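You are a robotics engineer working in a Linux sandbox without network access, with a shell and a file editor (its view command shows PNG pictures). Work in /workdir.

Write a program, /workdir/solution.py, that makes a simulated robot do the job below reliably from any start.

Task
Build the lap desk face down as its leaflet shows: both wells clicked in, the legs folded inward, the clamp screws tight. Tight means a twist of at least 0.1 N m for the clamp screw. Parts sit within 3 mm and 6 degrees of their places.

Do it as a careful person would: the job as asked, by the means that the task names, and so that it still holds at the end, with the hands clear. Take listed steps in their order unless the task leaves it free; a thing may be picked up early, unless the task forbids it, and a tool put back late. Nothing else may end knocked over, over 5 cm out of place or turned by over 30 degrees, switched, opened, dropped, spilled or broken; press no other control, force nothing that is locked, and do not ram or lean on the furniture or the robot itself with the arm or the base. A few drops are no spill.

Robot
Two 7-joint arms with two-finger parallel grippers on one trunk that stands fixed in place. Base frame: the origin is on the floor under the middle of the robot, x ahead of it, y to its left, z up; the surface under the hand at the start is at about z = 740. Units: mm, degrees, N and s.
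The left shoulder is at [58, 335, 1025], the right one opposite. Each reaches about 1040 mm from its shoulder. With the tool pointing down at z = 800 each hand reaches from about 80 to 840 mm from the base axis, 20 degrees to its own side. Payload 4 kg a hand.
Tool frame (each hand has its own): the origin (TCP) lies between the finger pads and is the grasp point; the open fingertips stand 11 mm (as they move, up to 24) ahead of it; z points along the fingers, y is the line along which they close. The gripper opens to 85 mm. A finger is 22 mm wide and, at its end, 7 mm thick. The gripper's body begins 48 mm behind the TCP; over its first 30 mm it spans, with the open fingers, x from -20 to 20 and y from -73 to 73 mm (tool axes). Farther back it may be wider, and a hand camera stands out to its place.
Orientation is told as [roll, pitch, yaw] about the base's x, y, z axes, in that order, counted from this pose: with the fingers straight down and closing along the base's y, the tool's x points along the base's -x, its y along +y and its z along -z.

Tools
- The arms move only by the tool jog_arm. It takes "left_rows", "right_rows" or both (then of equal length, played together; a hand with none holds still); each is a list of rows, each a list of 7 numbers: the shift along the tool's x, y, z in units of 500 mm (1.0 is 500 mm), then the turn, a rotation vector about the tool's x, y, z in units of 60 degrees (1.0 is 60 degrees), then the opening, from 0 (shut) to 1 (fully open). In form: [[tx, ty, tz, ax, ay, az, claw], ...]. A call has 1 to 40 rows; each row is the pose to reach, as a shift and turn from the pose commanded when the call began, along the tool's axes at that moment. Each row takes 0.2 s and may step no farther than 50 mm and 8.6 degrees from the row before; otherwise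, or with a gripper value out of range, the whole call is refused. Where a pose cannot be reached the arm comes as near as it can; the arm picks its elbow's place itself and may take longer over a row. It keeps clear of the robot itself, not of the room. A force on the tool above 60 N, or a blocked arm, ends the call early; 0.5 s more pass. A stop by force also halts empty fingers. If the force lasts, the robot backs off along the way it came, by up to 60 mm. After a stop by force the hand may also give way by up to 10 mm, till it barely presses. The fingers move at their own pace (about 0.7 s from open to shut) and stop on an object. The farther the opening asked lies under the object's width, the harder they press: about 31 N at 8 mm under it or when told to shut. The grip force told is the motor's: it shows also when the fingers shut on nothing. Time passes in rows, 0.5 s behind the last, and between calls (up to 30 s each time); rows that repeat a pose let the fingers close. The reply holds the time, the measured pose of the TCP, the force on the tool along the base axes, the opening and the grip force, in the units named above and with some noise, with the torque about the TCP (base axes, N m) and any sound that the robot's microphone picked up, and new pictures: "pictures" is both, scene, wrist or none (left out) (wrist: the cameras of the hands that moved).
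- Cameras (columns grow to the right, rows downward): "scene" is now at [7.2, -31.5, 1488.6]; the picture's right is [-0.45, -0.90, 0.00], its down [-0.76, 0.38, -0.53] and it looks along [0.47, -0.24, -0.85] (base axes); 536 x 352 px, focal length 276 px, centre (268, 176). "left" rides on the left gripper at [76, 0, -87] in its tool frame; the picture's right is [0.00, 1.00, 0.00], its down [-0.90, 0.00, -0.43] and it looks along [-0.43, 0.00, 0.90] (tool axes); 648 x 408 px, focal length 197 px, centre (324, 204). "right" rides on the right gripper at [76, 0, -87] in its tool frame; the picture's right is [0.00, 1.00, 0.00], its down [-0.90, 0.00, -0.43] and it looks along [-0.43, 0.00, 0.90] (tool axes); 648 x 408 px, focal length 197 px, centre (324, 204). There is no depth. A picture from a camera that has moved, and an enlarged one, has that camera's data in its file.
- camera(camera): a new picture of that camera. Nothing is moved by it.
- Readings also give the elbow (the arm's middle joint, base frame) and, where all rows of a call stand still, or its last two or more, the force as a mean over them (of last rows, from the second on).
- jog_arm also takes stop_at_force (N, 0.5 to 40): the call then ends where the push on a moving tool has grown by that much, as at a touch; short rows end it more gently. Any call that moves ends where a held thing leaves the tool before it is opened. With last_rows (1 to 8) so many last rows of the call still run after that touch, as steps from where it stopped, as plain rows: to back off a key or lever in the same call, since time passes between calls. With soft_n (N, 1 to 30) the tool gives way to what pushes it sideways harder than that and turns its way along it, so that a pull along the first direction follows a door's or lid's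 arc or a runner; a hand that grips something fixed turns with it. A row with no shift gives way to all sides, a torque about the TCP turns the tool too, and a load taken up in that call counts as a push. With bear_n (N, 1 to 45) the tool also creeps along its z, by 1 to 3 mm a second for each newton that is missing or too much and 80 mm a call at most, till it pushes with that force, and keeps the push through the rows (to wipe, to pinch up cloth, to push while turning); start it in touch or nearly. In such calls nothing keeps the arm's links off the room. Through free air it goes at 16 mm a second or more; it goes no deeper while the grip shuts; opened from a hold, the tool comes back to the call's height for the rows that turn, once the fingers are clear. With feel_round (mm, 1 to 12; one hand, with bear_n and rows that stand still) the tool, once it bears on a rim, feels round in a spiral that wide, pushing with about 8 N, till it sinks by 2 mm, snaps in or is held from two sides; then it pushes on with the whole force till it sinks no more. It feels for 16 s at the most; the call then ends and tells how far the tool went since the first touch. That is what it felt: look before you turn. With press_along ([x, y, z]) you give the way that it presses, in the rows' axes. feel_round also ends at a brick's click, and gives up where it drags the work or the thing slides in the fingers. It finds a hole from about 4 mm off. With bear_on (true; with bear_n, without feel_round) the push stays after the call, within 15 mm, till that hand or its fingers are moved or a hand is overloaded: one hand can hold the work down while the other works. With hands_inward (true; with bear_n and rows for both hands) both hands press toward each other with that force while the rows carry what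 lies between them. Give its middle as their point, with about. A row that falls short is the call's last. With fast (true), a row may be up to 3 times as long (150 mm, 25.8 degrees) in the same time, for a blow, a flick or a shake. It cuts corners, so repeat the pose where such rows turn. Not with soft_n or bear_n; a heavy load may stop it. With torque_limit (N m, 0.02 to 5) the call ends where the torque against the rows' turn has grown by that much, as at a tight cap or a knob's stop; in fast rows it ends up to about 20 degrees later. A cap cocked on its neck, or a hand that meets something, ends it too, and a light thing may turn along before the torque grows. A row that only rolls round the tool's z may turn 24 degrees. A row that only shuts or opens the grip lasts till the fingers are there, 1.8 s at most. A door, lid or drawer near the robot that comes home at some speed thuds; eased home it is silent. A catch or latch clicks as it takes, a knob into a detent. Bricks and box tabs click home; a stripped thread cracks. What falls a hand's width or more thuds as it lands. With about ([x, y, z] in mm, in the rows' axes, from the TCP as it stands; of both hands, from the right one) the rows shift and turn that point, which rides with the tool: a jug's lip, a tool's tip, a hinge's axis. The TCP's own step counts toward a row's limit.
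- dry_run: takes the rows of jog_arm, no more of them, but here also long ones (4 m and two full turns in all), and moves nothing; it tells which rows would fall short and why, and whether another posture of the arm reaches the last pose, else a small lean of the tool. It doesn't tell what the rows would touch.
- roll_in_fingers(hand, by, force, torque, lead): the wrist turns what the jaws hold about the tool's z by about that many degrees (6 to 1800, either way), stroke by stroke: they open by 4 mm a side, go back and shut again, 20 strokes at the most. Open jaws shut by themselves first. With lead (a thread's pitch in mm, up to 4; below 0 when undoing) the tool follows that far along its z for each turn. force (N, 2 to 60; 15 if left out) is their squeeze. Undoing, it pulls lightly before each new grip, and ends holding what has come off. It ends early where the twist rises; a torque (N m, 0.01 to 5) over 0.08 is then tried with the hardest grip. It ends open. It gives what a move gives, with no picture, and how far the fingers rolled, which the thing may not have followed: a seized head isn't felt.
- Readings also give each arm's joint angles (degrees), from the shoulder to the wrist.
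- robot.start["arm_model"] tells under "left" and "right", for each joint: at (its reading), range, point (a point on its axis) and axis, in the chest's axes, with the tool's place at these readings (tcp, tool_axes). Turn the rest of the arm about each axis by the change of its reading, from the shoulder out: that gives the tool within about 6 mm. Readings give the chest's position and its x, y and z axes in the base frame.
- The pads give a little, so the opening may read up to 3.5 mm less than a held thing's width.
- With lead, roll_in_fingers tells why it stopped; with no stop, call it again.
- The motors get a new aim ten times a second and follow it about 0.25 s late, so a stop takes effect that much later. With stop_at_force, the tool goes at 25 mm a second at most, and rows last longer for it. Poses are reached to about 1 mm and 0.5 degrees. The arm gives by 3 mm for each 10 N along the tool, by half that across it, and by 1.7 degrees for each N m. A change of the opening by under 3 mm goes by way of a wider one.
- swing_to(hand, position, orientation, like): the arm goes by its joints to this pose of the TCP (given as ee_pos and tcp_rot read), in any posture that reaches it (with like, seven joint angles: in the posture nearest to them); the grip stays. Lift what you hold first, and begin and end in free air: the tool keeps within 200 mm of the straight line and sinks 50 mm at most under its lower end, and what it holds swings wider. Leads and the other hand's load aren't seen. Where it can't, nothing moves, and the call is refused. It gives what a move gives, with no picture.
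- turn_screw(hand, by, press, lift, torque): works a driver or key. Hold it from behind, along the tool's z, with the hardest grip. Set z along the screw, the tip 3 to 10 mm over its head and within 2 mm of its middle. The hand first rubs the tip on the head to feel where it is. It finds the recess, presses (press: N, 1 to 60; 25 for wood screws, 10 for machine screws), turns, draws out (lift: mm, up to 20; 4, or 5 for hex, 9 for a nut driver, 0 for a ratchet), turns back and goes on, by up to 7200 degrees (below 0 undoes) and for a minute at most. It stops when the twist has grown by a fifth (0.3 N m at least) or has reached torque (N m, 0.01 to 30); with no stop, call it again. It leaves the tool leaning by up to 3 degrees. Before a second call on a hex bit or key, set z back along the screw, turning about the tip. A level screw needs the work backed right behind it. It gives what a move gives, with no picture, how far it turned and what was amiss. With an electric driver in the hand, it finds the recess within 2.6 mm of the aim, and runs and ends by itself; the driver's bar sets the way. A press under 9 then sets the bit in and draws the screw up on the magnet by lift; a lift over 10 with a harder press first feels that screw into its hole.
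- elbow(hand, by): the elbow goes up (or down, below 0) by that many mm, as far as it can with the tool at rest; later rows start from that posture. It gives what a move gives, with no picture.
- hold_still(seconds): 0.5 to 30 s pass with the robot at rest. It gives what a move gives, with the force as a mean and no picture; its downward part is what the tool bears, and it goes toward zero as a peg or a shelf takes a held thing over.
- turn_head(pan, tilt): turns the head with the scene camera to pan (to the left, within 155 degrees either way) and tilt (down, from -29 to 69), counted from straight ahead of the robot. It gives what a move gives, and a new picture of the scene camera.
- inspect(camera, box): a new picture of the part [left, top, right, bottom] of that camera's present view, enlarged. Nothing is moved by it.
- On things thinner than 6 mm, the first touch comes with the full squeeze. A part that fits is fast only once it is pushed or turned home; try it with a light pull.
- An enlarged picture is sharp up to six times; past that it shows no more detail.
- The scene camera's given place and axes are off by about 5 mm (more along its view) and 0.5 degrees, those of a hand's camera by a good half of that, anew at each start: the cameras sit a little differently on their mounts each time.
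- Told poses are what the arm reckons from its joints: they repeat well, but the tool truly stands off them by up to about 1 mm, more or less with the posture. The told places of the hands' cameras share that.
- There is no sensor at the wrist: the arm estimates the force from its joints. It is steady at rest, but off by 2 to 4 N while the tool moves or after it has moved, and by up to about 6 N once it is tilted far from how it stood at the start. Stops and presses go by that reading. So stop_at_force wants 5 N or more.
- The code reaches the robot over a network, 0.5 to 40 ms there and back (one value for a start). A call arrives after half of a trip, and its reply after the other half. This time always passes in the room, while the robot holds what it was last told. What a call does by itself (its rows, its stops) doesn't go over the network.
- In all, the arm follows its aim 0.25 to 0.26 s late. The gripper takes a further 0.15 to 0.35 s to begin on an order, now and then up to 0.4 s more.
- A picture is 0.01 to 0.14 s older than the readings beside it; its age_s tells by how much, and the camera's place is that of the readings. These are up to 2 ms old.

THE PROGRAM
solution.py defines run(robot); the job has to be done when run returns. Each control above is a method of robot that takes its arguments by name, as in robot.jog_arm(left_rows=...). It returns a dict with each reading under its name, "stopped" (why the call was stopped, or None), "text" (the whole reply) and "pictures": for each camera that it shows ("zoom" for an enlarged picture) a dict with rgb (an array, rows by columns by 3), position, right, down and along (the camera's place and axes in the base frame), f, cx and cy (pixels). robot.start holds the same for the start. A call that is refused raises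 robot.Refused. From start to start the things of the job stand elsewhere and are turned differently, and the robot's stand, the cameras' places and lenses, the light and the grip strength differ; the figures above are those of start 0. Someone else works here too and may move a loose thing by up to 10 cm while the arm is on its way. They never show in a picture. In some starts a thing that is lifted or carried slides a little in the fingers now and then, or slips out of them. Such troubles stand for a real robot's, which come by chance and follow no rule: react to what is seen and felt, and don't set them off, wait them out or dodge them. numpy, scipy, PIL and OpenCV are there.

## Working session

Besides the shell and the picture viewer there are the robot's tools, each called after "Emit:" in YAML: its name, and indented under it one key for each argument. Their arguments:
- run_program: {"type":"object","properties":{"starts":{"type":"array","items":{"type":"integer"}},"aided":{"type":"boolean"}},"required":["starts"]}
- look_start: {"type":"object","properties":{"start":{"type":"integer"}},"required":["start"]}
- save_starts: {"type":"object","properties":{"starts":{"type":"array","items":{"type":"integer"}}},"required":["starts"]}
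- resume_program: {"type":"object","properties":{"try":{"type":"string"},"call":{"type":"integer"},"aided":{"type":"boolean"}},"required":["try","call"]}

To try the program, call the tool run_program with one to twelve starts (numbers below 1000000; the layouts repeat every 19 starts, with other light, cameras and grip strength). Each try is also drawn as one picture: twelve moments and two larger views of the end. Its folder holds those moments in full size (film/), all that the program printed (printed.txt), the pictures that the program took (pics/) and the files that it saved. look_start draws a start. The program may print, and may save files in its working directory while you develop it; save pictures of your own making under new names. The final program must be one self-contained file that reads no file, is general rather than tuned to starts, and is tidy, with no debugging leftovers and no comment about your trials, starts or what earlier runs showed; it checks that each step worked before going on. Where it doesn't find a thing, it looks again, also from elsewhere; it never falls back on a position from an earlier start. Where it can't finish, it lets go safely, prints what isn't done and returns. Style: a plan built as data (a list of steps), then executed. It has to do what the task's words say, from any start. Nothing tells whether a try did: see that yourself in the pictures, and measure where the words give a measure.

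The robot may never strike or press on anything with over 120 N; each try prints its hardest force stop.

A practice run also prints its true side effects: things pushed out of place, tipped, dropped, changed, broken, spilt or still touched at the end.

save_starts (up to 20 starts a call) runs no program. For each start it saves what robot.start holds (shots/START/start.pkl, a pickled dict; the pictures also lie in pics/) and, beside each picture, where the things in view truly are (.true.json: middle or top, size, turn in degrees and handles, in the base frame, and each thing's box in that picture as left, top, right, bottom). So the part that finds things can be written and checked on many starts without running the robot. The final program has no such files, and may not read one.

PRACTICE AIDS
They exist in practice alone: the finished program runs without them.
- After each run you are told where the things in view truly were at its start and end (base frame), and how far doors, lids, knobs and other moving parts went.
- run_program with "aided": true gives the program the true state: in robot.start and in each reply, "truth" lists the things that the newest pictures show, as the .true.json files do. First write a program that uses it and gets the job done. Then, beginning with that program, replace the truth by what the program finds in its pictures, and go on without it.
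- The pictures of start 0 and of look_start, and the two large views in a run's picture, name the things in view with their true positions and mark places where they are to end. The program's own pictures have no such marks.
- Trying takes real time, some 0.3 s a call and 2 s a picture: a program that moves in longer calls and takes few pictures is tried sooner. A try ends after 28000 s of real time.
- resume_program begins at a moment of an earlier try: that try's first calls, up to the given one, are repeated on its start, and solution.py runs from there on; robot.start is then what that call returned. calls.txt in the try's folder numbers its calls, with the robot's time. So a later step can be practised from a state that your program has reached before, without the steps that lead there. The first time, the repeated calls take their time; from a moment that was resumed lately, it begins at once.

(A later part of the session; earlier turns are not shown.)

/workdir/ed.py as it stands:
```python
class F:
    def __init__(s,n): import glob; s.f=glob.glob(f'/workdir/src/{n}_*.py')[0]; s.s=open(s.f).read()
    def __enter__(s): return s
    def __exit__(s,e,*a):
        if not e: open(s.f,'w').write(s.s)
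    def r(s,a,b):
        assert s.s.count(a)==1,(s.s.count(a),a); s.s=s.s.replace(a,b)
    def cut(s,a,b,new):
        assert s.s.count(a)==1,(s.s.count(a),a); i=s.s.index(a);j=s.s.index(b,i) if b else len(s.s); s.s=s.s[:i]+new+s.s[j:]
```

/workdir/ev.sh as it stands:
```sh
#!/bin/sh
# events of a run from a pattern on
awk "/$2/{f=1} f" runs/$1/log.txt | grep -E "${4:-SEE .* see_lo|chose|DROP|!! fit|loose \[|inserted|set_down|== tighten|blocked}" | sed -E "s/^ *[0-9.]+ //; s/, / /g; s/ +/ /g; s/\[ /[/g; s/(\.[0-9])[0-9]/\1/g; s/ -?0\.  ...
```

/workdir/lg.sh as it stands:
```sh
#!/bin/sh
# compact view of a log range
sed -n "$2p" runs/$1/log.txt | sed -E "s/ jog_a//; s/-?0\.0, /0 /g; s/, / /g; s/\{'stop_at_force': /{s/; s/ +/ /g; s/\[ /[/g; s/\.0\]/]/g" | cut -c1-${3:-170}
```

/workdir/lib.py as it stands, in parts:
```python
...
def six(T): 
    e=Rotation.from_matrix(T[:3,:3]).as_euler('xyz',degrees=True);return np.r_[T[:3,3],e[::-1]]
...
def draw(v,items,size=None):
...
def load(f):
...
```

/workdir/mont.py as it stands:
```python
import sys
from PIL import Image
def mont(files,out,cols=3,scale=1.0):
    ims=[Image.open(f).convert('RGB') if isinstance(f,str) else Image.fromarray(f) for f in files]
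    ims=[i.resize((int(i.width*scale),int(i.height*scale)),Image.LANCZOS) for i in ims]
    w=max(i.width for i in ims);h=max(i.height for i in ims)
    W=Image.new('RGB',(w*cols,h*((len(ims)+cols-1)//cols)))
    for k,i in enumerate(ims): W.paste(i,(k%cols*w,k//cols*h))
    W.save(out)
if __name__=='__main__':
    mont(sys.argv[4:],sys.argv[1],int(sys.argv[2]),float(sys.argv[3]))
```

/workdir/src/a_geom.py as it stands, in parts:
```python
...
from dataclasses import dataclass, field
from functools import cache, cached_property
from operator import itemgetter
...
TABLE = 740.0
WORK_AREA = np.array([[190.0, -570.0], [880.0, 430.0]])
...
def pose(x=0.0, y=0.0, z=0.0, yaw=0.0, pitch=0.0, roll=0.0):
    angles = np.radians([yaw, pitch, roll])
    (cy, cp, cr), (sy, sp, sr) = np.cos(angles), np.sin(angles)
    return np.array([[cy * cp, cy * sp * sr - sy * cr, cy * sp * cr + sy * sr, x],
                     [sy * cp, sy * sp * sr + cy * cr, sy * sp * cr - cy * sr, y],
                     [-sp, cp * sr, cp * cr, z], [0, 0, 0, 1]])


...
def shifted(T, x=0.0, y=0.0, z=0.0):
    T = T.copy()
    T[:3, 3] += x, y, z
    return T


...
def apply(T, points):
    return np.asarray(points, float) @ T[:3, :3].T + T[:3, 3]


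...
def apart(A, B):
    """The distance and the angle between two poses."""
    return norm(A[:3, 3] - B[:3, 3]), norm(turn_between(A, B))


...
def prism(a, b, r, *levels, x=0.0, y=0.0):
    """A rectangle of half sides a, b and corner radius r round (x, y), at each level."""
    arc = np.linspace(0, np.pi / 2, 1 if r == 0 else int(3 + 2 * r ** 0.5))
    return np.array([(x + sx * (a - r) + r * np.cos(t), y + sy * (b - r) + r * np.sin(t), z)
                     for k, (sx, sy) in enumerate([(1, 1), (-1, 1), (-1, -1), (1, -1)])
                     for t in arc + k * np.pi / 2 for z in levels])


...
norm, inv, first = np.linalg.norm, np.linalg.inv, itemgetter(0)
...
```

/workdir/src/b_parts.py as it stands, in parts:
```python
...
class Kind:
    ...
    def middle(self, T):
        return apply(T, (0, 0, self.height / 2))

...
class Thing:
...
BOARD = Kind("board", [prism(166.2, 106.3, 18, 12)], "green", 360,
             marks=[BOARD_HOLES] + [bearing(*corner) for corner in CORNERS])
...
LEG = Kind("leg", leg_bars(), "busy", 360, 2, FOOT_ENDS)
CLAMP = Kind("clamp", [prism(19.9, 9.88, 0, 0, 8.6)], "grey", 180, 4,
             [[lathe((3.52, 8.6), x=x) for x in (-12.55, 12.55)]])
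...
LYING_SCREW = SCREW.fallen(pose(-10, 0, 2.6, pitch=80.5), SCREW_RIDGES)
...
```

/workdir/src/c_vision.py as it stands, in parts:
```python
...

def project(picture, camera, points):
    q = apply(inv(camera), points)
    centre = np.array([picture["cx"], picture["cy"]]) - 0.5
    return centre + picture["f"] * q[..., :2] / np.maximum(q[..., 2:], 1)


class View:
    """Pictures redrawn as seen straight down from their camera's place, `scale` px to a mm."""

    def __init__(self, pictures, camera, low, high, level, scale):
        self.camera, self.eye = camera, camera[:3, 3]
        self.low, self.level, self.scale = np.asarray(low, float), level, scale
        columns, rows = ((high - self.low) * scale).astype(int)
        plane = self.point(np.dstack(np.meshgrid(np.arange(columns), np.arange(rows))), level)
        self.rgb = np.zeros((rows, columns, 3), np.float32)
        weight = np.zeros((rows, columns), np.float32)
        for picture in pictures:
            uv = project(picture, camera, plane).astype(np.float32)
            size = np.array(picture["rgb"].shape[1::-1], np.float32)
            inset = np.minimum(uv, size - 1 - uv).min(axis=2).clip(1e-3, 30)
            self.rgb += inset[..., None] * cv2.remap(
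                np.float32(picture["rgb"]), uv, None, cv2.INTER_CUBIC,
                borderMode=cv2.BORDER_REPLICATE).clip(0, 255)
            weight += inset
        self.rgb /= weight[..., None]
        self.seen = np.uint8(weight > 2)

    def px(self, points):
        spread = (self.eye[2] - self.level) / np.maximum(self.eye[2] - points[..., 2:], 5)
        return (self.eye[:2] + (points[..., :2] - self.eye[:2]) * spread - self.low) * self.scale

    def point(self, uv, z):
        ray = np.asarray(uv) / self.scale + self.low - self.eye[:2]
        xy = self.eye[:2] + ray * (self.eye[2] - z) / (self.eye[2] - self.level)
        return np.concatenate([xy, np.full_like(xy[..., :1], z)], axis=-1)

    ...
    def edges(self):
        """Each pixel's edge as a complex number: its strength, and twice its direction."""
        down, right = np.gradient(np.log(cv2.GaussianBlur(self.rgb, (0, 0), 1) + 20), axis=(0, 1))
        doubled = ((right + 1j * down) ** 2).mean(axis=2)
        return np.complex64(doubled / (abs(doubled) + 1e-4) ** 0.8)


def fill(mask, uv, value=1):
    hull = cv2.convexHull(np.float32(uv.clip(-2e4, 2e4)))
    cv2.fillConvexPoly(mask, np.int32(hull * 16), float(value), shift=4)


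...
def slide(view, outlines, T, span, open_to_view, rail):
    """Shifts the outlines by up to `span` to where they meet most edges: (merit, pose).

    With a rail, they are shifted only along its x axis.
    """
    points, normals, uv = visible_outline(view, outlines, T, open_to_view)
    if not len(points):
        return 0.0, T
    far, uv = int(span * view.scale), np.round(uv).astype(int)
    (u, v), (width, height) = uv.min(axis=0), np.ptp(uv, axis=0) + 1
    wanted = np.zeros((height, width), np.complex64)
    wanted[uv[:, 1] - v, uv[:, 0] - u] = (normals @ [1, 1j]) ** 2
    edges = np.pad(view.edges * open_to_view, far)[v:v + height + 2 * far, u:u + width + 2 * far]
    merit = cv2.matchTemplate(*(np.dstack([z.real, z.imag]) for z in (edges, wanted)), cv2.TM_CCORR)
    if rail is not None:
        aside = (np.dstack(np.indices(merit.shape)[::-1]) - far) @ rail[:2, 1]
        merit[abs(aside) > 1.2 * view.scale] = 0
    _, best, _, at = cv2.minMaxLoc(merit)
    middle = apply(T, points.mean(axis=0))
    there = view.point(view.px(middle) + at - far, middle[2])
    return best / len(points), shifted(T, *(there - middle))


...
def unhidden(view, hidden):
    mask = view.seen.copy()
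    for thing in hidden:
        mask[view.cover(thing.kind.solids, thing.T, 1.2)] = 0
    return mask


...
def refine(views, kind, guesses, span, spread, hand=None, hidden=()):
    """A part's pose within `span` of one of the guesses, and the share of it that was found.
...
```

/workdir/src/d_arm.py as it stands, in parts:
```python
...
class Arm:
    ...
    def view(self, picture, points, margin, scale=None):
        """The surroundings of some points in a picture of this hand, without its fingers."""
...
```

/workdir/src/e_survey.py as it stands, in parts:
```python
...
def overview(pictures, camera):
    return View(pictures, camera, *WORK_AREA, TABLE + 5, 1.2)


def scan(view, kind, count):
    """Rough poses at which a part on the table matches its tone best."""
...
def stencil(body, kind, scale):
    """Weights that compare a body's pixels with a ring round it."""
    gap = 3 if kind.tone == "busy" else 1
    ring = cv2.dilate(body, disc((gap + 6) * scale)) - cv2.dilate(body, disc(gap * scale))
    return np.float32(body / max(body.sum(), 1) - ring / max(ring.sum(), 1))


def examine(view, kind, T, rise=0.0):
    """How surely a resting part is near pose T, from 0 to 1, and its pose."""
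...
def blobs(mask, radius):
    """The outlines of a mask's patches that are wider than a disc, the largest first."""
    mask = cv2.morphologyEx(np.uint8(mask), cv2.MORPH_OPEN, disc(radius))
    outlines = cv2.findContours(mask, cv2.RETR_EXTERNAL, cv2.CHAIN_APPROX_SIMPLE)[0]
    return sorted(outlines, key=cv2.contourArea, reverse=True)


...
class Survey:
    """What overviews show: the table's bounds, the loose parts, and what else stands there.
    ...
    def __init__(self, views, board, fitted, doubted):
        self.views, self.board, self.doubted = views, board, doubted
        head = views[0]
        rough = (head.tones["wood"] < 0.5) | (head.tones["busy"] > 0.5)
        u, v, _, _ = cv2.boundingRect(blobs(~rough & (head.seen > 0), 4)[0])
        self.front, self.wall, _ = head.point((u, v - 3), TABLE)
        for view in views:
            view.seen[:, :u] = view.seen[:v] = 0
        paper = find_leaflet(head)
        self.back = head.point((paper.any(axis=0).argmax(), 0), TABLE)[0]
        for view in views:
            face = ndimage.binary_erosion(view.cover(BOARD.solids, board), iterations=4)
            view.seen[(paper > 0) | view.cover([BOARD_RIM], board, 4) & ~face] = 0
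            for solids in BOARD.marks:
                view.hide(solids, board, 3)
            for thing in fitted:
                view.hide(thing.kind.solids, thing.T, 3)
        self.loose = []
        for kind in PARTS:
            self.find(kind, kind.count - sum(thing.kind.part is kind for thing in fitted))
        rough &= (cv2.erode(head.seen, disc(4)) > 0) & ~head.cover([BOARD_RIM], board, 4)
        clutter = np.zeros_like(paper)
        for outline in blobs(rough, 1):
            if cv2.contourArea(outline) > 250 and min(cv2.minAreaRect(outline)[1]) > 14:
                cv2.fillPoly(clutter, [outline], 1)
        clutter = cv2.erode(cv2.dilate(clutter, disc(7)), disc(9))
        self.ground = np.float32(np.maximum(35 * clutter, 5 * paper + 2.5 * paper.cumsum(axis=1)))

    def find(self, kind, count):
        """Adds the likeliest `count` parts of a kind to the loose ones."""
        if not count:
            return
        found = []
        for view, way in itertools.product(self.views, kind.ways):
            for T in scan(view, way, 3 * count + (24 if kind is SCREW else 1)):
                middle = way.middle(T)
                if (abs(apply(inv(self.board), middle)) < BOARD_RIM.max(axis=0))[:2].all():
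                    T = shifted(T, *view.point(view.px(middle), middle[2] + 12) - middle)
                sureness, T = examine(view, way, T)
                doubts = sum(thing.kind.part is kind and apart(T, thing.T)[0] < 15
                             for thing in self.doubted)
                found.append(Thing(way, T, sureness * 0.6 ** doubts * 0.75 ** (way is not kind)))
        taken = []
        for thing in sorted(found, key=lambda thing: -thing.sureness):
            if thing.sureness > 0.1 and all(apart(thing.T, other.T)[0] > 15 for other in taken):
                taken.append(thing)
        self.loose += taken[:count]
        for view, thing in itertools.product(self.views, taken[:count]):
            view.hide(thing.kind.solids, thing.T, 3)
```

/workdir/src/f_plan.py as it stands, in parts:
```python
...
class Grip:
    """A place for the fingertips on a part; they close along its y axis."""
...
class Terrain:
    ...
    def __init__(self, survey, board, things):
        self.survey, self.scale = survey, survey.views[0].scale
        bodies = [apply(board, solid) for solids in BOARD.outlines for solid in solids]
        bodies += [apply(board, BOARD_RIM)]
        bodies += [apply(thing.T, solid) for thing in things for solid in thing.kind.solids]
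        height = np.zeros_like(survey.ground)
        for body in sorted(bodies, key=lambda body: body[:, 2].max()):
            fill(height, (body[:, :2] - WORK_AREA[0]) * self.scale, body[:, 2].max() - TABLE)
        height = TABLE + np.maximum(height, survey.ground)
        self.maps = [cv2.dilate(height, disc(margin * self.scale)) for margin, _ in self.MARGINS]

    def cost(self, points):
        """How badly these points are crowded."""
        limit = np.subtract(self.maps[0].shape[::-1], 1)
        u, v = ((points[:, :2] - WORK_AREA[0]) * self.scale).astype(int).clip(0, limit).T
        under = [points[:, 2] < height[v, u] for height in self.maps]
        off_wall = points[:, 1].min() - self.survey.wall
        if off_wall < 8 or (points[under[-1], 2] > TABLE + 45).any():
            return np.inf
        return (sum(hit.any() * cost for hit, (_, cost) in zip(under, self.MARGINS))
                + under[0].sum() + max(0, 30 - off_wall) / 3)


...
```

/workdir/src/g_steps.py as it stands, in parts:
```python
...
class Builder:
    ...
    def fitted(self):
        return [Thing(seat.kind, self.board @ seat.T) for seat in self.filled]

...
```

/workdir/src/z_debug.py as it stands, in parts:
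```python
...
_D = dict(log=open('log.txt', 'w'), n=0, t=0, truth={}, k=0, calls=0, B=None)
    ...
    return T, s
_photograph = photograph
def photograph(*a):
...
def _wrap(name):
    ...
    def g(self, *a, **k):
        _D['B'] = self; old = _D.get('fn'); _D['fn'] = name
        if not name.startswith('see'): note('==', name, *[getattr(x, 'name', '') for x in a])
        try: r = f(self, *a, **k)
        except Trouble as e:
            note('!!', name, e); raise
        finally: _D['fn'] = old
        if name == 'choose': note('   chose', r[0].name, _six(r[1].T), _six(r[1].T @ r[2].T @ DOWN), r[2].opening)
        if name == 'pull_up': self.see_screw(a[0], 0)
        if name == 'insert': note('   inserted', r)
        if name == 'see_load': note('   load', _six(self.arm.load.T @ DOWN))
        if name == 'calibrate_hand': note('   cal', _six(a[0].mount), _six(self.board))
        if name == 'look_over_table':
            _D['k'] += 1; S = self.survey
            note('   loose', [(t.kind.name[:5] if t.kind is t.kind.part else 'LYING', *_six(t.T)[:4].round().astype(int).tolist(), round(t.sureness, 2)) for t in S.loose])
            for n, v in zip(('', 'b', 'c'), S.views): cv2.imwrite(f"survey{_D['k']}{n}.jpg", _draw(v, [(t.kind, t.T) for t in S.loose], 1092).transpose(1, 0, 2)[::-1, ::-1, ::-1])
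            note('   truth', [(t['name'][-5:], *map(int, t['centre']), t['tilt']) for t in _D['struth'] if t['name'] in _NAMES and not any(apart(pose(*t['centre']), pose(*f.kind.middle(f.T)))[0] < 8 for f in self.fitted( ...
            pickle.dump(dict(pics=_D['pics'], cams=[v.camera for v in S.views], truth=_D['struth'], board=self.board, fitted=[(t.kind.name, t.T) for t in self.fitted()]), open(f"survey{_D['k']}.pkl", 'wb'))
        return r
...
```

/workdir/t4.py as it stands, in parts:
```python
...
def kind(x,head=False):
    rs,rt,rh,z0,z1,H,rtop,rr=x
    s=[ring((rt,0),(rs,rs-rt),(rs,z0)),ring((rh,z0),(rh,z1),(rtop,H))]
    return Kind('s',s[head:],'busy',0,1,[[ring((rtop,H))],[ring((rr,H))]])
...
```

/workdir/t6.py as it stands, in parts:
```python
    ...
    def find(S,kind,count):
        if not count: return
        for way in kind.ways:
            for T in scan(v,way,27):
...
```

```bash
cd /workdir && cat > e6.py <<'E'
from ed import F
with F('c') as f:
    f.cut('        plane = self.point(','        self.rgb /= weight','''        to_table = np.array([[1 / scale, 0, low[0]], [0, 1 / scale, low[1]], [0, 0, level],
                             [0, 0, 1]])
        self.rgb = np.zeros((rows, columns, 3), np.float32)
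        weight = np.zeros((rows, columns), np.float32)
        for picture in pictures:
            warp = partial(cv2.warpPerspective, M=projection(picture, camera) @ to_table,
                           dsize=(columns, rows), flags=cv2.INTER_CUBIC | cv2.WARP_INVERSE_MAP,
                           borderMode=cv2.BORDER_REPLICATE)
            ramps = [np.minimum(np.arange(n), np.arange(n)[::-1]) for n in picture["rgb"].shape[:2]]
            inset = warp(np.float32(np.minimum.outer(*ramps))).clip(1e-3, 30)
            self.rgb += inset[..., None] * warp(np.float32(picture["rgb"])).clip(0, 255)
            weight += inset
''')
    f.cut('def project(','class View','''def projection(lens, camera):
    f, u, v = lens["f"], lens["cx"] - 0.5, lens["cy"] - 0.5
    return [[f, 0, u], [0, f, v], [0, 0, 1]] @ inv(camera)[:3]


def project(lens, camera, points):
    q = apply(projection(lens, camera), points)
    return q[:, :2] / np.maximum(q[:, 2:], 1)


''')
    f.cut('        down, right = np.gradient','def fill(','''        doubled = np.zeros(self.seen.shape, np.complex64)
        for colour in cv2.split(self.rgb):
            down, right = np.gradient(np.log(cv2.GaussianBlur(colour, (0, 0), 1) + 20))
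            doubled += (right + 1j * down) ** 2 / 3
        return doubled / (abs(doubled) + 1e-4) ** 0.8


''')
    f.r('''    edges = np.pad(view.edges * open_to_view, far)[v:v + height + 2 * far, u:u + width + 2 * far]
''','''    window = np.ix_(np.arange(v - far, v + height + far).clip(0, len(view.seen) - 1),
                    np.arange(u - far, u + width + far).clip(0, len(view.seen.T) - 1))
    edges = view.edges[window] * open_to_view[window]
''')
    f.r('''    mask = view.seen.copy()
''','''    mask = np.pad(view.seen[1:-1, 1:-1], 1)
''')
with F('a') as f: f.r('cache, cached_property','cache, cached_property, partial')
with F('e') as f:
    f.r('self.views, self.board, self.doubted = views, board, doubted','self.scale, self.board, self.doubted = views[0].scale, board, doubted')
    f.r('self.find(kind, kind.count','self.find(views, kind, kind.count')
    f.r('def find(self, kind, count)','def find(self, views, kind, count)')
    f.r('product(self.views, kind.ways)','product(views, kind.ways)')
    f.r('product(self.views, taken','product(views, taken')
with F('f') as f:
    f.r('survey.views[0].scale','survey.scale')
    f.r('''    def cost(self, points):''','''    def bare(self, points):
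        """Whether these points lie over the bare table."""
        return points[:, 0].min() > self.survey.front + 25 and self.cost(points) < 20

    def cost(self, points):''')
with F('z') as f:
    f.r("zip(('', 'b', 'c'), S.views)","zip(('', 'b', 'c'), _D['views'])")
    f.r("for v in S.views]","for v in _D.pop('views')]")
    f.r("_photograph = ","_Survey = Survey\ndef Survey(views, *a):\n    _D['views'] = views; return _Survey(views, *a)\n_photograph = ")
E
python3 e6.py; python3 t11.py
for d in runs/033_*; do echo $d; awk '/DROP/{n=$4; k=$4; if(k=="pen"||k=="crayon")k="well"; print "   ",$0; want=1} /   truth \[/{if(want){print; want=0}}' $d/log.txt | python3 -c "
import sys,re
for l in sys.stdin:
    if 'DROP' in l: h=re.sub(r'\.\d+|\s+(?=\s)','',l.split('DROP')[1].rstrip()); nm=l.split('DROP')[1].split()[0]
    else:
        T=eval(l.split('truth')[1]);k={'pen':'well','crayon':'well'}.get(nm,nm)
        print('  ',h,[t[1:] for t in T if k in t[0] and (t[4]>2 or t[3]>753)])
"; done
```

```text
import 94 94 0.7
load 3 113 113 0.8
views 189 166 2.1
board 539 348 4.2
survey 539 379 13.7
terrain 539 379 13.7
views 539 341 14.9
survey 539 406 24.3
runs/033_start0
    pen well 0 [84 31 62] [(362, -196, 765, 0)]
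    leg 1 0 [254 271 62] []
    clamp 2 0 [-179 102 61] [(439, 106, 744, 180)]
    clamp 3 0 [53 14 67] [(379, -117, 762, 162)]
runs/033_start1
    pen well 0 [ 91 115 60. ] [(526, -158, 753, 180)]
runs/033_start13
    pen well 0 [106 59 61 ] [(419, -160, 771, 15)]
runs/033_start15
    crayon well 0 [-54 42 60] [(494, -76, 764, 0)]
runs/033_start2
    crayon well 0 [ 7 155 59] [(556, -65, 761, 0)]
    leg 1 0 [204 183 62] []
    clamp 1 0 [-253 127 52] []
    clamp 2 0 [-161 -25 67] [(355, 125, 751, 20)]
    clamp 3 0 [116 214 51] [(357, 136, 751, 19)]
    screw 1 0 [-168 84 64] [(464, 131, 750, 35)]
runs/033_start3
    clamp 3 0 [ 94 130 61] []
    screw 3 0 [126 -0 73] [(406, -147, 756, 80)]
runs/033_start4
    leg 1 0 [161 22 62] [(452, -249, 763, 11)]
runs/033_start5
    crayon well 0 [112 255 58 ] []
    clamp 4 1 [139 52 72] [(408, -184, 767, 0)]
    screw 1 0 [-183 151 57] [(601, -143, 744, 80), (511, 135, 744, 80)]
    screw 3 0 [ 99 -19 70] [(601, -143, 744, 80), (325, -141, 756, 76)]
runs/033_start6
    pen well 0 [ 95 182 59] []
    crayon well 0 [-29 13 60] [(400, -68, 764, 0)]
    clamp 1 0 [-224 196 53] []
    clamp 3 0 [47 98 57] [(547, -182, 744, 180)]
    screw 2 0 [-30 226 59 ] [(612, -72, 744, 80)]
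    screw 3 0 [159 -43 74] [(361, -256, 756, 80), (612, -72, 744, 80)]
runs/033_start7
    clamp 2 0 [-197 257 53] []
    clamp 3 0 [100 9 65] [(384, -116, 758, 176)]
    screw 3 0 [71 29 68] [(376, -86, 763, 0)]
    screw 4 0 [129 44 74 ] [(391, -147, 782, 0)]
runs/033_start8
    pen well 0 [88 28 61] [(373, -163, 765, 0)]
    crayon well 0 [-42 68 59] [(422, -35, 764, 0)]
    leg 2 0 [217 -33 63] [(305, -287, 757, 8)]
    clamp 1 0 [-194 63 62] []
    clamp 4 0 [ 57 279 52] []
runs/033_start9
```

```bash
cd /workdir
python3 - <<'E'
from lib import *
import tracemalloc,resource
d=survey_in('runs/033_start0/survey7.pkl');v=overview(d['pics'][0],d['cams'][0])
def m(s): print(s,resource.getrusage(0).ru_maxrss//1024,end='; ')
m('view');v.tones;m('tones');v.edges;m('edges');T=list(scan(v,BOARD,1));m('scan');examine(v,BOARD,T[0],10);m('ex')
E
echo; n=$(grep -n "something is in the way of the clamp" runs/033_start3/log.txt | head -1 | cut -d: -f1); ./lg.sh 033_start3 $((n-9)),$((n)) 170;  n=$(grep -n "something is in the way of the screw" runs/033_start3/log.txt | head -1 | cut -d: -f1); ./lg.sh 033_start3 $((n-6)),$((n)) 170; n=$(grep -n "too far" runs/033_start0/log.txt | head -1 | cut -d: -f1); ./lg.sh 033_start0 $((n-5)),$((n)) 170;  n=$(grep -n "does not sit" runs/033_start6/log.txt | head -1 | cut -d: -f1); ./lg.sh 033_start6 $((n-16)),$((n)) 170
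```

```text
view 160; tones 209; edges 209; scan 523; ex 523; 
 341.3 #193 == choose clamp 4
 341.3 #193 chose right [508.27 -149.5 740. 111.4 0. 0. ] [508.27 -149.5 766. -158.6 -0. 0. ] 54
 341.3 #193 == pick right 
 349.6 #194 r swing p[508.5 -149.7 812.2] r[0 -0.2 -158.5] F[-0.7 -0.5 0] T0.02 g48.1/0.1 q3,7=-0.1,-0.3 ey-236
 350.7 #195 r 3x[0 0 0 0 0 0 48] p[508.5 -149.7 812.3] r[0 -0.1 -158.5] F[-1.0 -0.2 0.8] T0.03 g48.1/0.1 q3,7=-0.1,-0.3 ey-236
 352.0 #196 r 2x[0 0 0 0 0 0 54] p[508.5 -149.6 812.3] r[0 -0.1 -158.5] F[-0.7 -0.4 0.3] T0.04 g54.0/0.0 q3,7=-0.1,-0.3 ey-236
 352.0 #197 SEE 044 see_loose clamp s0.95 mid[508.14 -149.57 744.3 ] ypr[111.1 0. 0. ] d[-0.13 -0.07 -0. ] TRUE [508 -150 744] y111 t0
 353.0 #198 r 2x[-0.2 0 10 0 0 0.3 54] p[507.7 -149.3 801.9] r[0 -0.1 -159] F[0.6 -0.8 0.3] T0.2 g54.0/0.1 q3,7=0.0,-0.8 ey-233
 355.7 #199 r 10x[0 0 36.0 0 0 0 54] {s7} p[507.4 -150 772.4] r[-0.1 -0.1 -159] F[0.2 -1.6 1.4] T-0.1 g54.0/0.1 q3,7=-0.1,-0.6 ey-228 stopped in row 10 (right hand): the 
 355.7 #199 !! pick something is in the way of the clamp
 915.4 #513 l 2x[0 0 0 0 0 0 24] p[390.4 -160.2 822.2] r[0.1 53.8 -139.6] F[1.0 0.4 0.4] T0.28 g24.9/0.1 q3,7=2.0,-130.1 ey-57
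 915.4 #514 SEE 094 see_loose screw s0.47 mid[400.12 -151.95 762.24] ypr[-139.69 0. 0. ] d[-5.62 -4.42 0. ] TRUE [405 -147 756] y164 t80
 915.4 #514 SEE 095 see_loose LYING s0.73 mid[405.75 -146.81 757.4 ] ypr[-138.96 0. 0. ] d[0.01 0.71 -0.05] TRUE [405 -147 756] y164 t80
 917.1 #515 l 2x[0 0 0 0 0 0 17.6] p[390.4 -160.2 822.2] r[0.1 53.8 -139.6] F[1.1 0.1 0.4] T0.34 g17.7/0.2 q3,7=2.0,-130.1 ey-57
 918.0 #516 l 2x[-7.9 -0.3 6.3 0.6 0 -0.4 17.6] p[391.0 -159.1 811.7] r[0.1 53.8 -139.1] F[1.3 0.7 -0.2] T0.28 g17.7/0.0 q3,7=2.1,-130.6 ey-60
 920.1 #517 l 10x[-29.1 0 21.2 0 0 0 17.6] {s7} p[390.7 -160.1 793.4] r[0.1 53.8 -139.1] F[0.1 2.3 1.4] T0.11 g17.7/0.5 q3,7=2.4,-131.4 ey-64 stopped in row 8 (left hand)
 920.1 #517 !! pick something is in the way of the screw
 749.3 #417 == fit clamp 4
 749.3 #417 == choose clamp 4
 749.3 #417 chose left [709.87 322.36 740. 18.54 0. 0. ] [709.87 322.36 766. 108.54 -0. -0. ] 47
 749.3 #417 == pick left 
 769.8 #418 l swing p[655.8 319.5 823.5] r[-1.8 0.5 108.4] F[-0.6 -3.6 14.6] T-0.17 g84.9/0.1 q3,7=-1.5,69.7 ey335
 769.8 #418 !! pick the left hand did not get there: too far
 402.1 #202 l swing p[375.5 -237.4 825.7] r[0.1 23.9 176.3] F[0.3 0 -1.4] T0.07 g9.9/31.2 q3,7=1.0,-84.6 ey19
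 403.3 #203 l 3x[0 0 0 0 0 0 0] p[375.4 -237.3 825.3] r[0.1 23.8 176.3] F[-0.7 -0.3 -1.2] T0.11 g9.9/30.8 q3,7=1.0,-84.5 ey18
 403.3 #204 SEE 034 see_load leg s0.70 mid[379.37 -178.8 802.51] ypr[86.96 0.25 0.2 ] d[-0.43 -1.3 -0.06] TRUE [381 -177 799] y85 t3
 403.3 #204 SEE 035 see_load leg s0.86 mid[381.59 -178.64 796.96] ypr[86.29 1.82 0.38] d[1.79 -1.14 -5.61] TRUE [381 -177 799] y85 t3
 403.3 #204 load [-11.29 -59.11 29.59 89.28 -0.14 -24.17]
 403.3 #205 SEE 036 see_board board s0.99 mid[383.86 -98.14 745.89] ypr[-93.58 0.01 -0.01] d[-0.88 -0.51 -0.11] TRUE [385 -98 755] y-94 t0
 404.7 #206 l 1x[-4.7 -0.2 4.7 0.1 0.2 0.5 0] p[373.0 -236.6 819.2] r[-0.4 24.3 175.6] F[-0.6 0.3 -0.6] T-0.15 g9.9/30.5 q3,7=1.5,-85.1 ey15
 406.0 #207 l 4x[-5.7 0 12.8 0 0 0 0] {s7} p[372.9 -236.9 805.3] r[-0.4 24.3 175.6] F[0.7 0 -0.9] T-0.04 g9.9/30.6 q3,7=1.9,-85.9 ey10
 410.1 #208 l 18x[-10.6 0.1 23.7 0 0 0 0] {s7} p[372.6 -237.3 780.1] r[-0.2 24.3 175.6] F[1.8 -0.1 -0.2] T0.02 g9.9/31.1 q3,7=2.8,-87.4 ey-0
 410.1 #208 inserted True
 411.3 #209 l 2x[0 0 0 0 0 0 18] p[372.3 -237.1 778.9] r[-0.2 24.3 175.6] F[1.6 0.5 0.7] T-0.02 g18.3/0.1 q3,7=2.8,-87.5 ey-0
 411.3 #209 == check_seat leg 2
 412.6 #210 l 4x[13.8 -0.1 -30.7 0 0 0 18] p[372.4 -237.1 812.9] r[-0.2 24.3 175.7] F[0.2 0.4 -0.2] T-0.05 g18.3/0.1 q3,7=2.1,-85.4 ey13
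 413.8 #211 l 3x[2.9 0.2 -0.5 -0.1 -0.2 -0.5 18] p[375.3 -237.1 814.5] r[-0.1 23.9 176.2] F[0 0.9 -0.2] T-0.15 g18.3/0.0 q3,7=1.7,-84.8 ey13
 413.8 #212 SEE 037 see_board board s1.00 mid[384.32 -97.86 745.94] ypr[-93.74 0.01 0. ] d[0.46 0.28 -0.06] TRUE [385 -98 755] y-94 t0
 413.8 #213 SEE 038 check_seat leg s0.69 mid[377.52 -180.12 756.96] ypr[85.78 -0.27 0.38] d[-1.58 -2.42 0.02] TRUE [378 -177 757] y86 t0
 413.8 #213 !! fit leg 2 does not sit right
```

```bash
cd /workdir && ./ev.sh 033_start13 DROP 20 "SEE .* see_lo|chose"; python3 mont.py v/m.png 3 0.5 runs/033_start13/survey3.jpg runs/033_start13/survey3b.jpg runs/033_start13/survey3c.jpg runs/033_start4/survey4.jpg runs/033_start4/survey4b.jpg runs/033_start4/survey4c.jpg
```

```text
#48 chose right [421.0 -161.8 752. 0.1] [421.0 -161.8 787.1 -149.8] 60
#52 007 loose pen well s0.4 mid[417.9 -160.5 765.5] ypr[0.1] TRUE [419 -160 771] y48 t15
#103 chose left [420.9 -161.4 752. 0.7] [420.9 -161.4 787.1 75.7] 60
#107 014 loose pen well s0.2 mid[418.8 -156.8 765.3] ypr[0.7] TRUE [419 -159 771] y48 t15
#116 chose left [421.0 -161.4 752. 0.6] [421.0 -161.4 787.1 165.6] 60
#119 015 loose pen well s0.3 mid[415.0 -158.5 765.2] ypr[0.6] TRUE [419 -159 771] y48 t15
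#128 chose right [421.0 -161.4 752. 0.6] [417.8 -156.0 787.5 -59.3 -36. 0. ] 60
#134 016 loose pen well s0.3 mid[422.0 -161.9 765.2 ] ypr[0.6] TRUE [419 -159 771] y48 t15
#175 chose left [711.9 382.9 740. -0.1] [711.9 382.9 775.1 -120.1] 60
#179 020 loose pen well s0.1 mid[705.7 374.0 753.2] ypr[-0.1] TRUE [419 -159 771] y48 t15
#189 chose left [711.7 399.9 740. -0.2] [711.7 399.9 775.1 -120.2] 60
#192 021 loose pen well s0.0 mid[723.5 405.8 753.2] ypr[-0.2] TRUE [419 -159 771] y48 t15
#202 chose left [675.4 100.6 740. -0.0] [675.4 100.6 775.1 89.9] 60
#205 022 loose pen well s0.1 mid[673.0 107.5 753.2] ypr[-0.0] TRUE [419 -159 771] y48 t15
```

View /workdir/v/m.png

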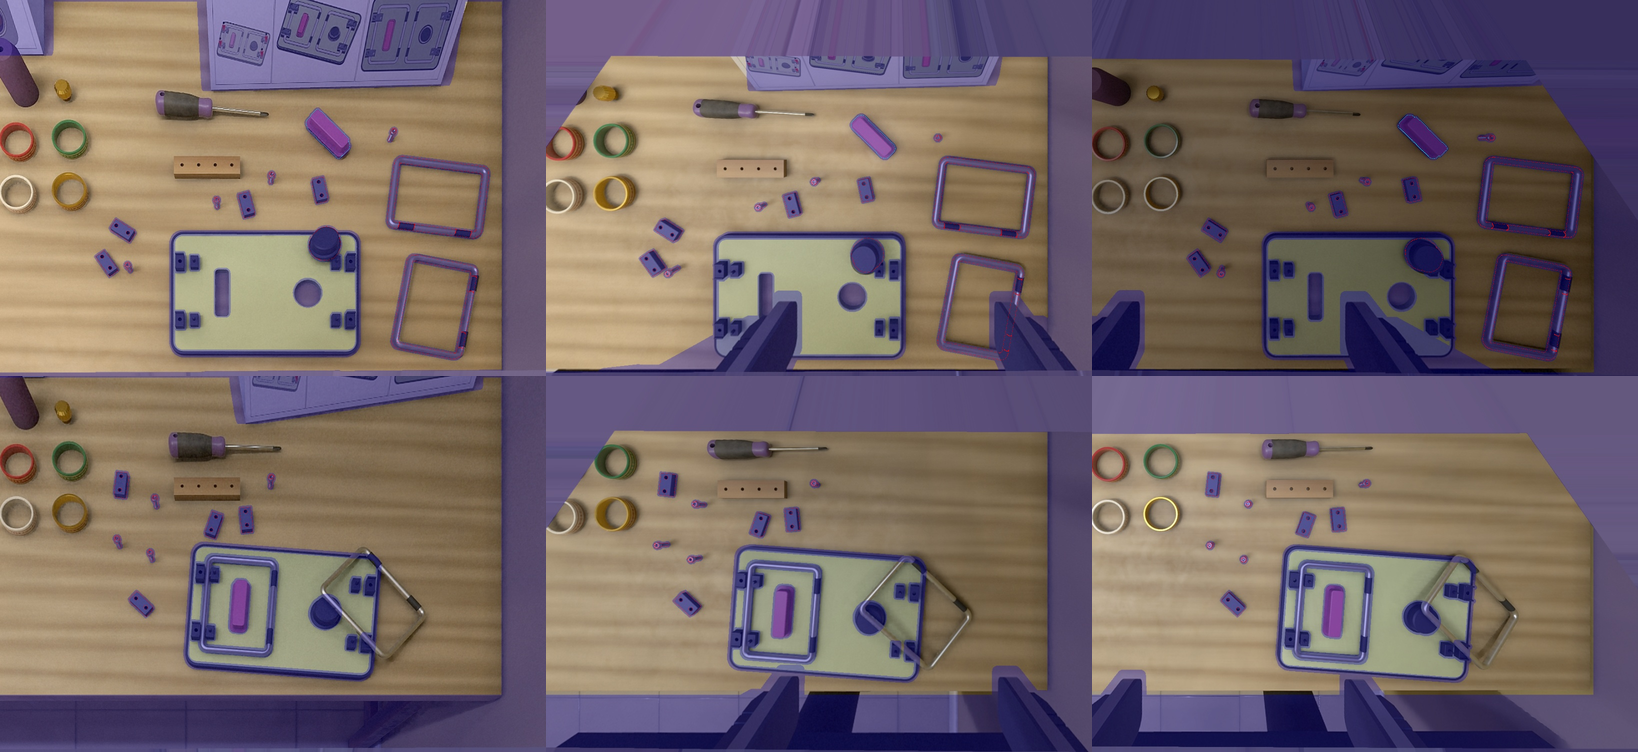

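```bash
cd /workdir && ./ev.sh 033_start3 "DROP screw 3" 30 "chose|stopped in row" | sed -E 's/ [0-9]+x\[[^]]*\] \{[^}]*\}//; s/ F\[.*//' | tail -17; ./ev.sh 033_start5 "DROP crayon" 22 "SEE .* (see_lo|check_s)|inserted|stopped in row|bear_n" | sed -E 's/ [0-9]+x\[[^]]*\]//; s/ F\[.*//' | head -14; grep -c "heard: snap" runs/033_*/log.txt | tr '\n' ' '
```

```text
#504 chose left [405.7 -147.5 751.9 -139.6] [390.7 -160.2 775.8 -139.6 54. 0. ] 17.6
#517 l jog_a p[390.7 -160.1 793.4] r[0.1 53.8 -139.1]
#561 chose right [404.9 -146.5 752. -137.6] [401.0 -150.1 778.6 -137.6] 17.6
#568 r jog_a p[401.2 -149.8 794.4] r[0.0 0.0 -138.3]
#578 chose left [405.0 -146.5 752. -139.9] [390. -159.2 775.9 -139.9 54. 0. ] 17.6
#589 l jog_a p[391.4 -159.2 793.3] r[0.0 54.1 -139.1]
#604 chose left [405.0 -146.5 752. -139.8] [411.9 -140.7 775.9 40.1 54. 0. ] 17.6
#615 l jog_a p[413.0 -141.2 793.3] r[0.0 53.9 41.0]
#659 chose right [405. -146.6 752. -140.0] [400.9 -150.0 778.6 -140.0] 17.6
#666 r jog_a p[401.3 -149.2 794.4] r[-0.1 -0.1 -138.7]
#676 chose left [405.0 -146.6 752. -139.7] [390.0 -159.3 775.9 -139.7 54. 0. ] 17.6
#687 l jog_a p[391.5 -159.7 793.6] r[0.1 54.0 -139.0]
#702 chose left [392.1 -149.9 752. -0.1] [392.1 -157.5 789.5 89.8 -24. -0. ] 24.6
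#707 chose left [405.7 -147.3 751.9 -139.7] [412.6 -141.5 775.8 40.2 54. -0. ] 17.6
#717 chose left [401.5 -148.8 751.9 -139.7] [401.5 -148.8 790.6 130.2] 24.6
#726 chose left [406.2 -147.3 751.9 -139.9] [413.1 -141.5 775.8 40.0 54. 0. ] 17.6
#737 l jog_a p[413.6 -141.4 793.1] r[0.2 53.8 41.1]
#69 011 check_seat crayon well s0.4 mid[352.9 30.9 754.7] ypr[-90.0 -0.0 -0.0] TRUE [665 -196 752] y12 t0
#72 012 loose crayon well s0.3 mid[352.5 30.8 754.7] ypr[-90. -0.0 -0.0] TRUE [665 -196 752] y12 t0
#124 019 loose crayon well s0.5 mid[647.4 -171.3 752.0] ypr[159.9] TRUE [665 -196 752] y12 t0
#142 020 loose crayon well s0.1 mid[637.0 -184.4 751.8] ypr[165.5] TRUE [622 -232 752] y160 t180
#155 021 loose crayon well s0.5 mid[620.7 -232.6 752.0] ypr[159.8] TRUE [622 -232 752] y160 t180
#203 025 loose crayon well s0.5 mid[620.9 -233.1 751.8] ypr[160.3] TRUE [622 -232 752] y160 t180
#221 026 loose crayon well s0.4 mid[624.5 -242.3 751.8] ypr[160.0] TRUE [621 -232 752] y160 t180
#229 027 load crayon well s0.4 mid[354.5 33.5 800.5] ypr[-90.2 -0.1 0.1 ] TRUE [346 33 801] y-89 t180
#229 028 load crayon well s1.0 mid[346.2 33.4 803.2] ypr[-89.2 -0.1 -2.6] TRUE [346 33 801] y-89 t180
#233 r jog_a {stop_at_force: 7} p[383.9 34.6 780.2] r[-0.1 -2.5 -0.3]
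#234 r jog_a {bear_n: 25} p[384.3 35.6 779.7] r[0.0 -2.7 -0.6]
#234 inserted True
#239 031 check_seat crayon well s0.9 mid[356.1 35.4 754.7] ypr[-90.0 0.1 -1.0] TRUE [356 35 752] y-90 t180
#245 032 loose leg s0.8 mid[322.9 -337.3 744.7] ypr[-105.5] TRUE [323 -337 745] y-105 t0
runs/033_start0/log.txt:2 runs/033_start1/log.txt:0 runs/033_start13/log.txt:0 runs/033_start15/log.txt:1 runs/033_start2/log.txt:2 runs/033_start3/log.txt:2 runs/033_start4/log.txt:2 runs/033_start5/log.txt:1 runs/033_start6/log.txt:2 runs/033_start7/log.txt:2 runs/033_start8/log.txt:2 runs/033_start9/log.txt:0 
```

```bash
cd /workdir && cat > e7.py <<'E'
from ed import F
with F('e') as f:
    f.cut('    poses, matches = [], []','    for _ in range(count):','''    best, yaws = np.zeros_like(tone), np.zeros_like(tone)
    for yaw in np.arange(0, np.clip(kind.period, 1, 180), min(20, 280 / kind.radius)):
        T, body = pose(*middle[:2], TABLE, yaw=yaw), np.zeros((2 * half + 1,) * 2, np.uint8)
        for solid in kind.solids:
            fill(body, (view.px(apply(T, solid)) - view.px(middle)) * shrink + half)
        match = cv2.filter2D(tone, -1, stencil(body, kind, scale), borderType=cv2.BORDER_CONSTANT)
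        yaws[match > best], best = yaw, np.maximum(match, best)
''')
    f.r('yield shifted(poses[which[at[::-1]]], *(there - middle))','yield pose(*there[:2], TABLE, yaw=yaws[at[::-1]])')
    f.r('''    The first overview is that of the head.
''','''    The first overview is that of the head. A find is doubted where a close look has failed,
    and where the first survey saw something that is no part of the desk.
''')
    f.r('fitted, doubted):','fitted, doubted, earlier):')
    f.r('''        self.loose = []
''','''        self.loose, self.foreign = [], earlier.foreign if earlier else []
''')
    f.cut('        clutter = np.zeros_like(paper)','        clutter = cv2.erode','''        patches = [outline for outline in blobs(rough, 1) if cv2.contourArea(outline) > 250]
        self.foreign, clutter = self.foreign or patches, np.zeros_like(paper)
        for outline in patches:
            if min(cv2.minAreaRect(outline)[1]) > 14:
                cv2.fillPoly(clutter, [outline], 1)
''')
    f.cut('                doubts = sum(','        taken = []','''                found.append(Thing(way, T, sureness * self.trust(way, T)))
''')
    f.r('''    def find(self, views''','''    def trust(self, kind, T):
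        spot = tuple((T[:2, 3] - WORK_AREA[0]) * self.scale)
        foreign = any(cv2.pointPolygonTest(outline, spot, True) > -7 for outline in self.foreign)
        doubts = sum(thing.kind.part is kind.part and apart(T, thing.T)[0] < 15
                     for thing in self.doubted)
        return 0.3 ** foreign * 0.6 ** doubts * 0.75 ** (kind is not kind.part)

    def find(self, views''')
with F('g') as f:
    f.r('self.fitted() + held, self.doubted)','self.fitted() + held, self.doubted, self.survey)')
    f.r('if score < 0.38:','if score < way.least:')
    f.r('''        T, score = refine([view], kind, [goal], 8, (1, 1, 0.5, 2 * bool(kind.period), 1, 1))
        if score < 0.45:''','''        spread = 1, 1, 0.5, 2 * bool(kind.period), 1, 1
        T, score = clearer(*(refine([view], kind, [goal], span, spread) for span in (1, 8)))
        if score < kind.least:''')
    f.cut('            U, rival = refine(','            return False','''            spread = 3, 0.5, 3, 1, 8, 2 * (kind is LEG)
            T, score = clearer((T, score), refine([view], kind, guesses, span, spread, arm.T))
        if score < kind.least:
''')
with F('c') as f:
    f.r('def calibrate(','''def clearer(expected, rival):
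    """Of two fits the expected one, unless its rival is clearly better."""
    return rival if rival[1] > expected[1] + 0.1 else expected


def calibrate(''')
with F('b') as f:
    f.r('''seen only from close by
''','''seen only from close by
    least: float = 0.45                         # the share of it that a close look has to find
''')
    f.r('for curve in fine])','for curve in fine], least=0.38)')
    f.r('"grey", 0)','"grey", 0, least=0.65)')
    f.r('''prism(10.6, 40.5, 4.7, 23.7)])], "pink", 180)''','''prism(10.6, 40.5, 4.7, 23.7)])],
                   "pink", 180, least=0.65)''')
with F('f') as f:
    f.r('MARGINS = (1, 30)','MARGINS = (1, 45)')
    f.r('''    CLAMP: [Grip(pose(z=3.8, yaw=90), 40), Grip(pose(z=3.8), 20, cost=3)],
''','''    CLAMP: [Grip(pose(0, y, 3.8, yaw=90), 40, cost=abs(y)) for y in (0, -7, 7)]
    + [Grip(pose(x, 0, 3.8), 20, cost=3 + abs(x) / 2) for x in (0, -12, 12)],
''')
    f.r('''    LYING_SCREW: [Grip(pose(5.3, 0, 2.5), 10.6, 1.7)],
''','''    LYING_SCREW: [Grip(pose(5.3, 0, 2.5), 10.6, 1.7)]
    + [Grip(pose(0, y, 1.7, yaw=90), 21, 0.9, 8) for y in (0, -5, 5)],
''')
E
python3 e7.py; sed -i "s/d\['fitted'\],\[\])/d['fitted'],[],None)/g" t11.py; python3 t11.py | tr '\n' ';'; echo
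cat > t12.py <<'E'
from lib import *
import lib
def short(t): return (t.kind.name[:3] if t.kind is t.kind.part else 'LY',*six(t.T)[:2].round().astype(int).tolist(),round(t.sureness,2))
def job(a):
    run,n=a.split(':');d=survey_in(f'runs/{run}/survey1.pkl');S0=Survey(views_of(d),d['board'],d['fitted'],[],None)
    d=survey_in(f'runs/{run}/survey{n}.pkl');S=Survey(views_of(d),d['board'],d['fitted'],[],S0)
    S2=Survey(views_of(d),d['board'],d['fitted'],S.loose*9,S0)
    return a,round(min(t.sureness for t in S0.loose),2),len(S0.loose),[short(t) for t in S.loose if t.sureness<.45],'\n    false:',[short(t) for t in S2.loose if all(apart(t.T,u.T)[0]>u.kind.radius+20 for u in S.loose)]
from multiprocessing import Pool
with Pool(2) as p:
    for r in p.map(job,sys.argv[1:]): print(*r)
E
python3 t12.py 033_start13:3 033_start0:7 033_start2:3 033_start7:8
python3 - <<'E'
from lib import *
for f in ['033_start6/see038','032_start18/see027']:
    d=load(f'runs/{f}.pkl')
    for sp in (1,8): T,s=refine(d['views'],LEG,d['guesses'],sp,d['spread']);print(s,LEG.middle(T),d['true']['centre'])
E
```

```text
import 94 95 0.6;load 3 114 114 0.7;views 189 166 1.9;board 238 238 3.6;survey 315 315 11.3;terrain 315 315 11.3;views 353 319 12.3;survey 353 342 19.9;
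033_start13:3 0.32 12 [('leg', 517, -372, 0.37), ('leg', 316, -366, 0.33)] 
    false: [('cla', 310, -41, np.float64(0.18)), ('cla', 311, -24, np.float64(0.17)), ('cla', 303, 354, np.float64(0.16))]
033_start0:7 0.25 12 [('cla', 381, -115, 0.27)] 
    false: [('cla', 212, 102, np.float64(0.23)), ('LY', 503, 429, np.float64(0.27)), ('scr', 582, -67, np.float64(0.23)), ('scr', 322, -415, np.float64(0.21))]
033_start2:3 0.31 12 [('leg', 643, -326, 0.33), ('leg', 370, -370, 0.3), ('cla', 264, 419, 0.2)] 
    false: [('cla', 311, -19, np.float64(0.19)), ('cla', 299, 344, np.float64(0.19)), ('cla', 307, -43, np.float64(0.17))]
033_start7:8 0.24 12 [('scr', 322, -402, 0.23)] 
    false: [('scr', 379, -144, np.float64(0.2))]
0.7067360281944275 [ 377.55 -180.07  756.83] [378.0, -177.0, 757.0]
0.6872591376304626 [ 377.53 -180.11  756.95] [378.0, -177.0, 757.0]
0.7173698544502258 [ 394.73 -160.47  757.08] [394.0, -160.0, 757.0]
0.6636613011360168 [ 394.85 -160.6   757.12] [394.0, -160.0, 757.0]
```

```bash
cd /workdir && python3 - <<'E'
from lib import *
d=load('runs/033_start6/see038.pkl');v=d['views'][0]
mont([draw(v,[(LEG,d['guesses'][0])],750),draw(v,[(LEG,d['T'])],750)],'v/m.png',2)
E
```

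```text
(no output)
```

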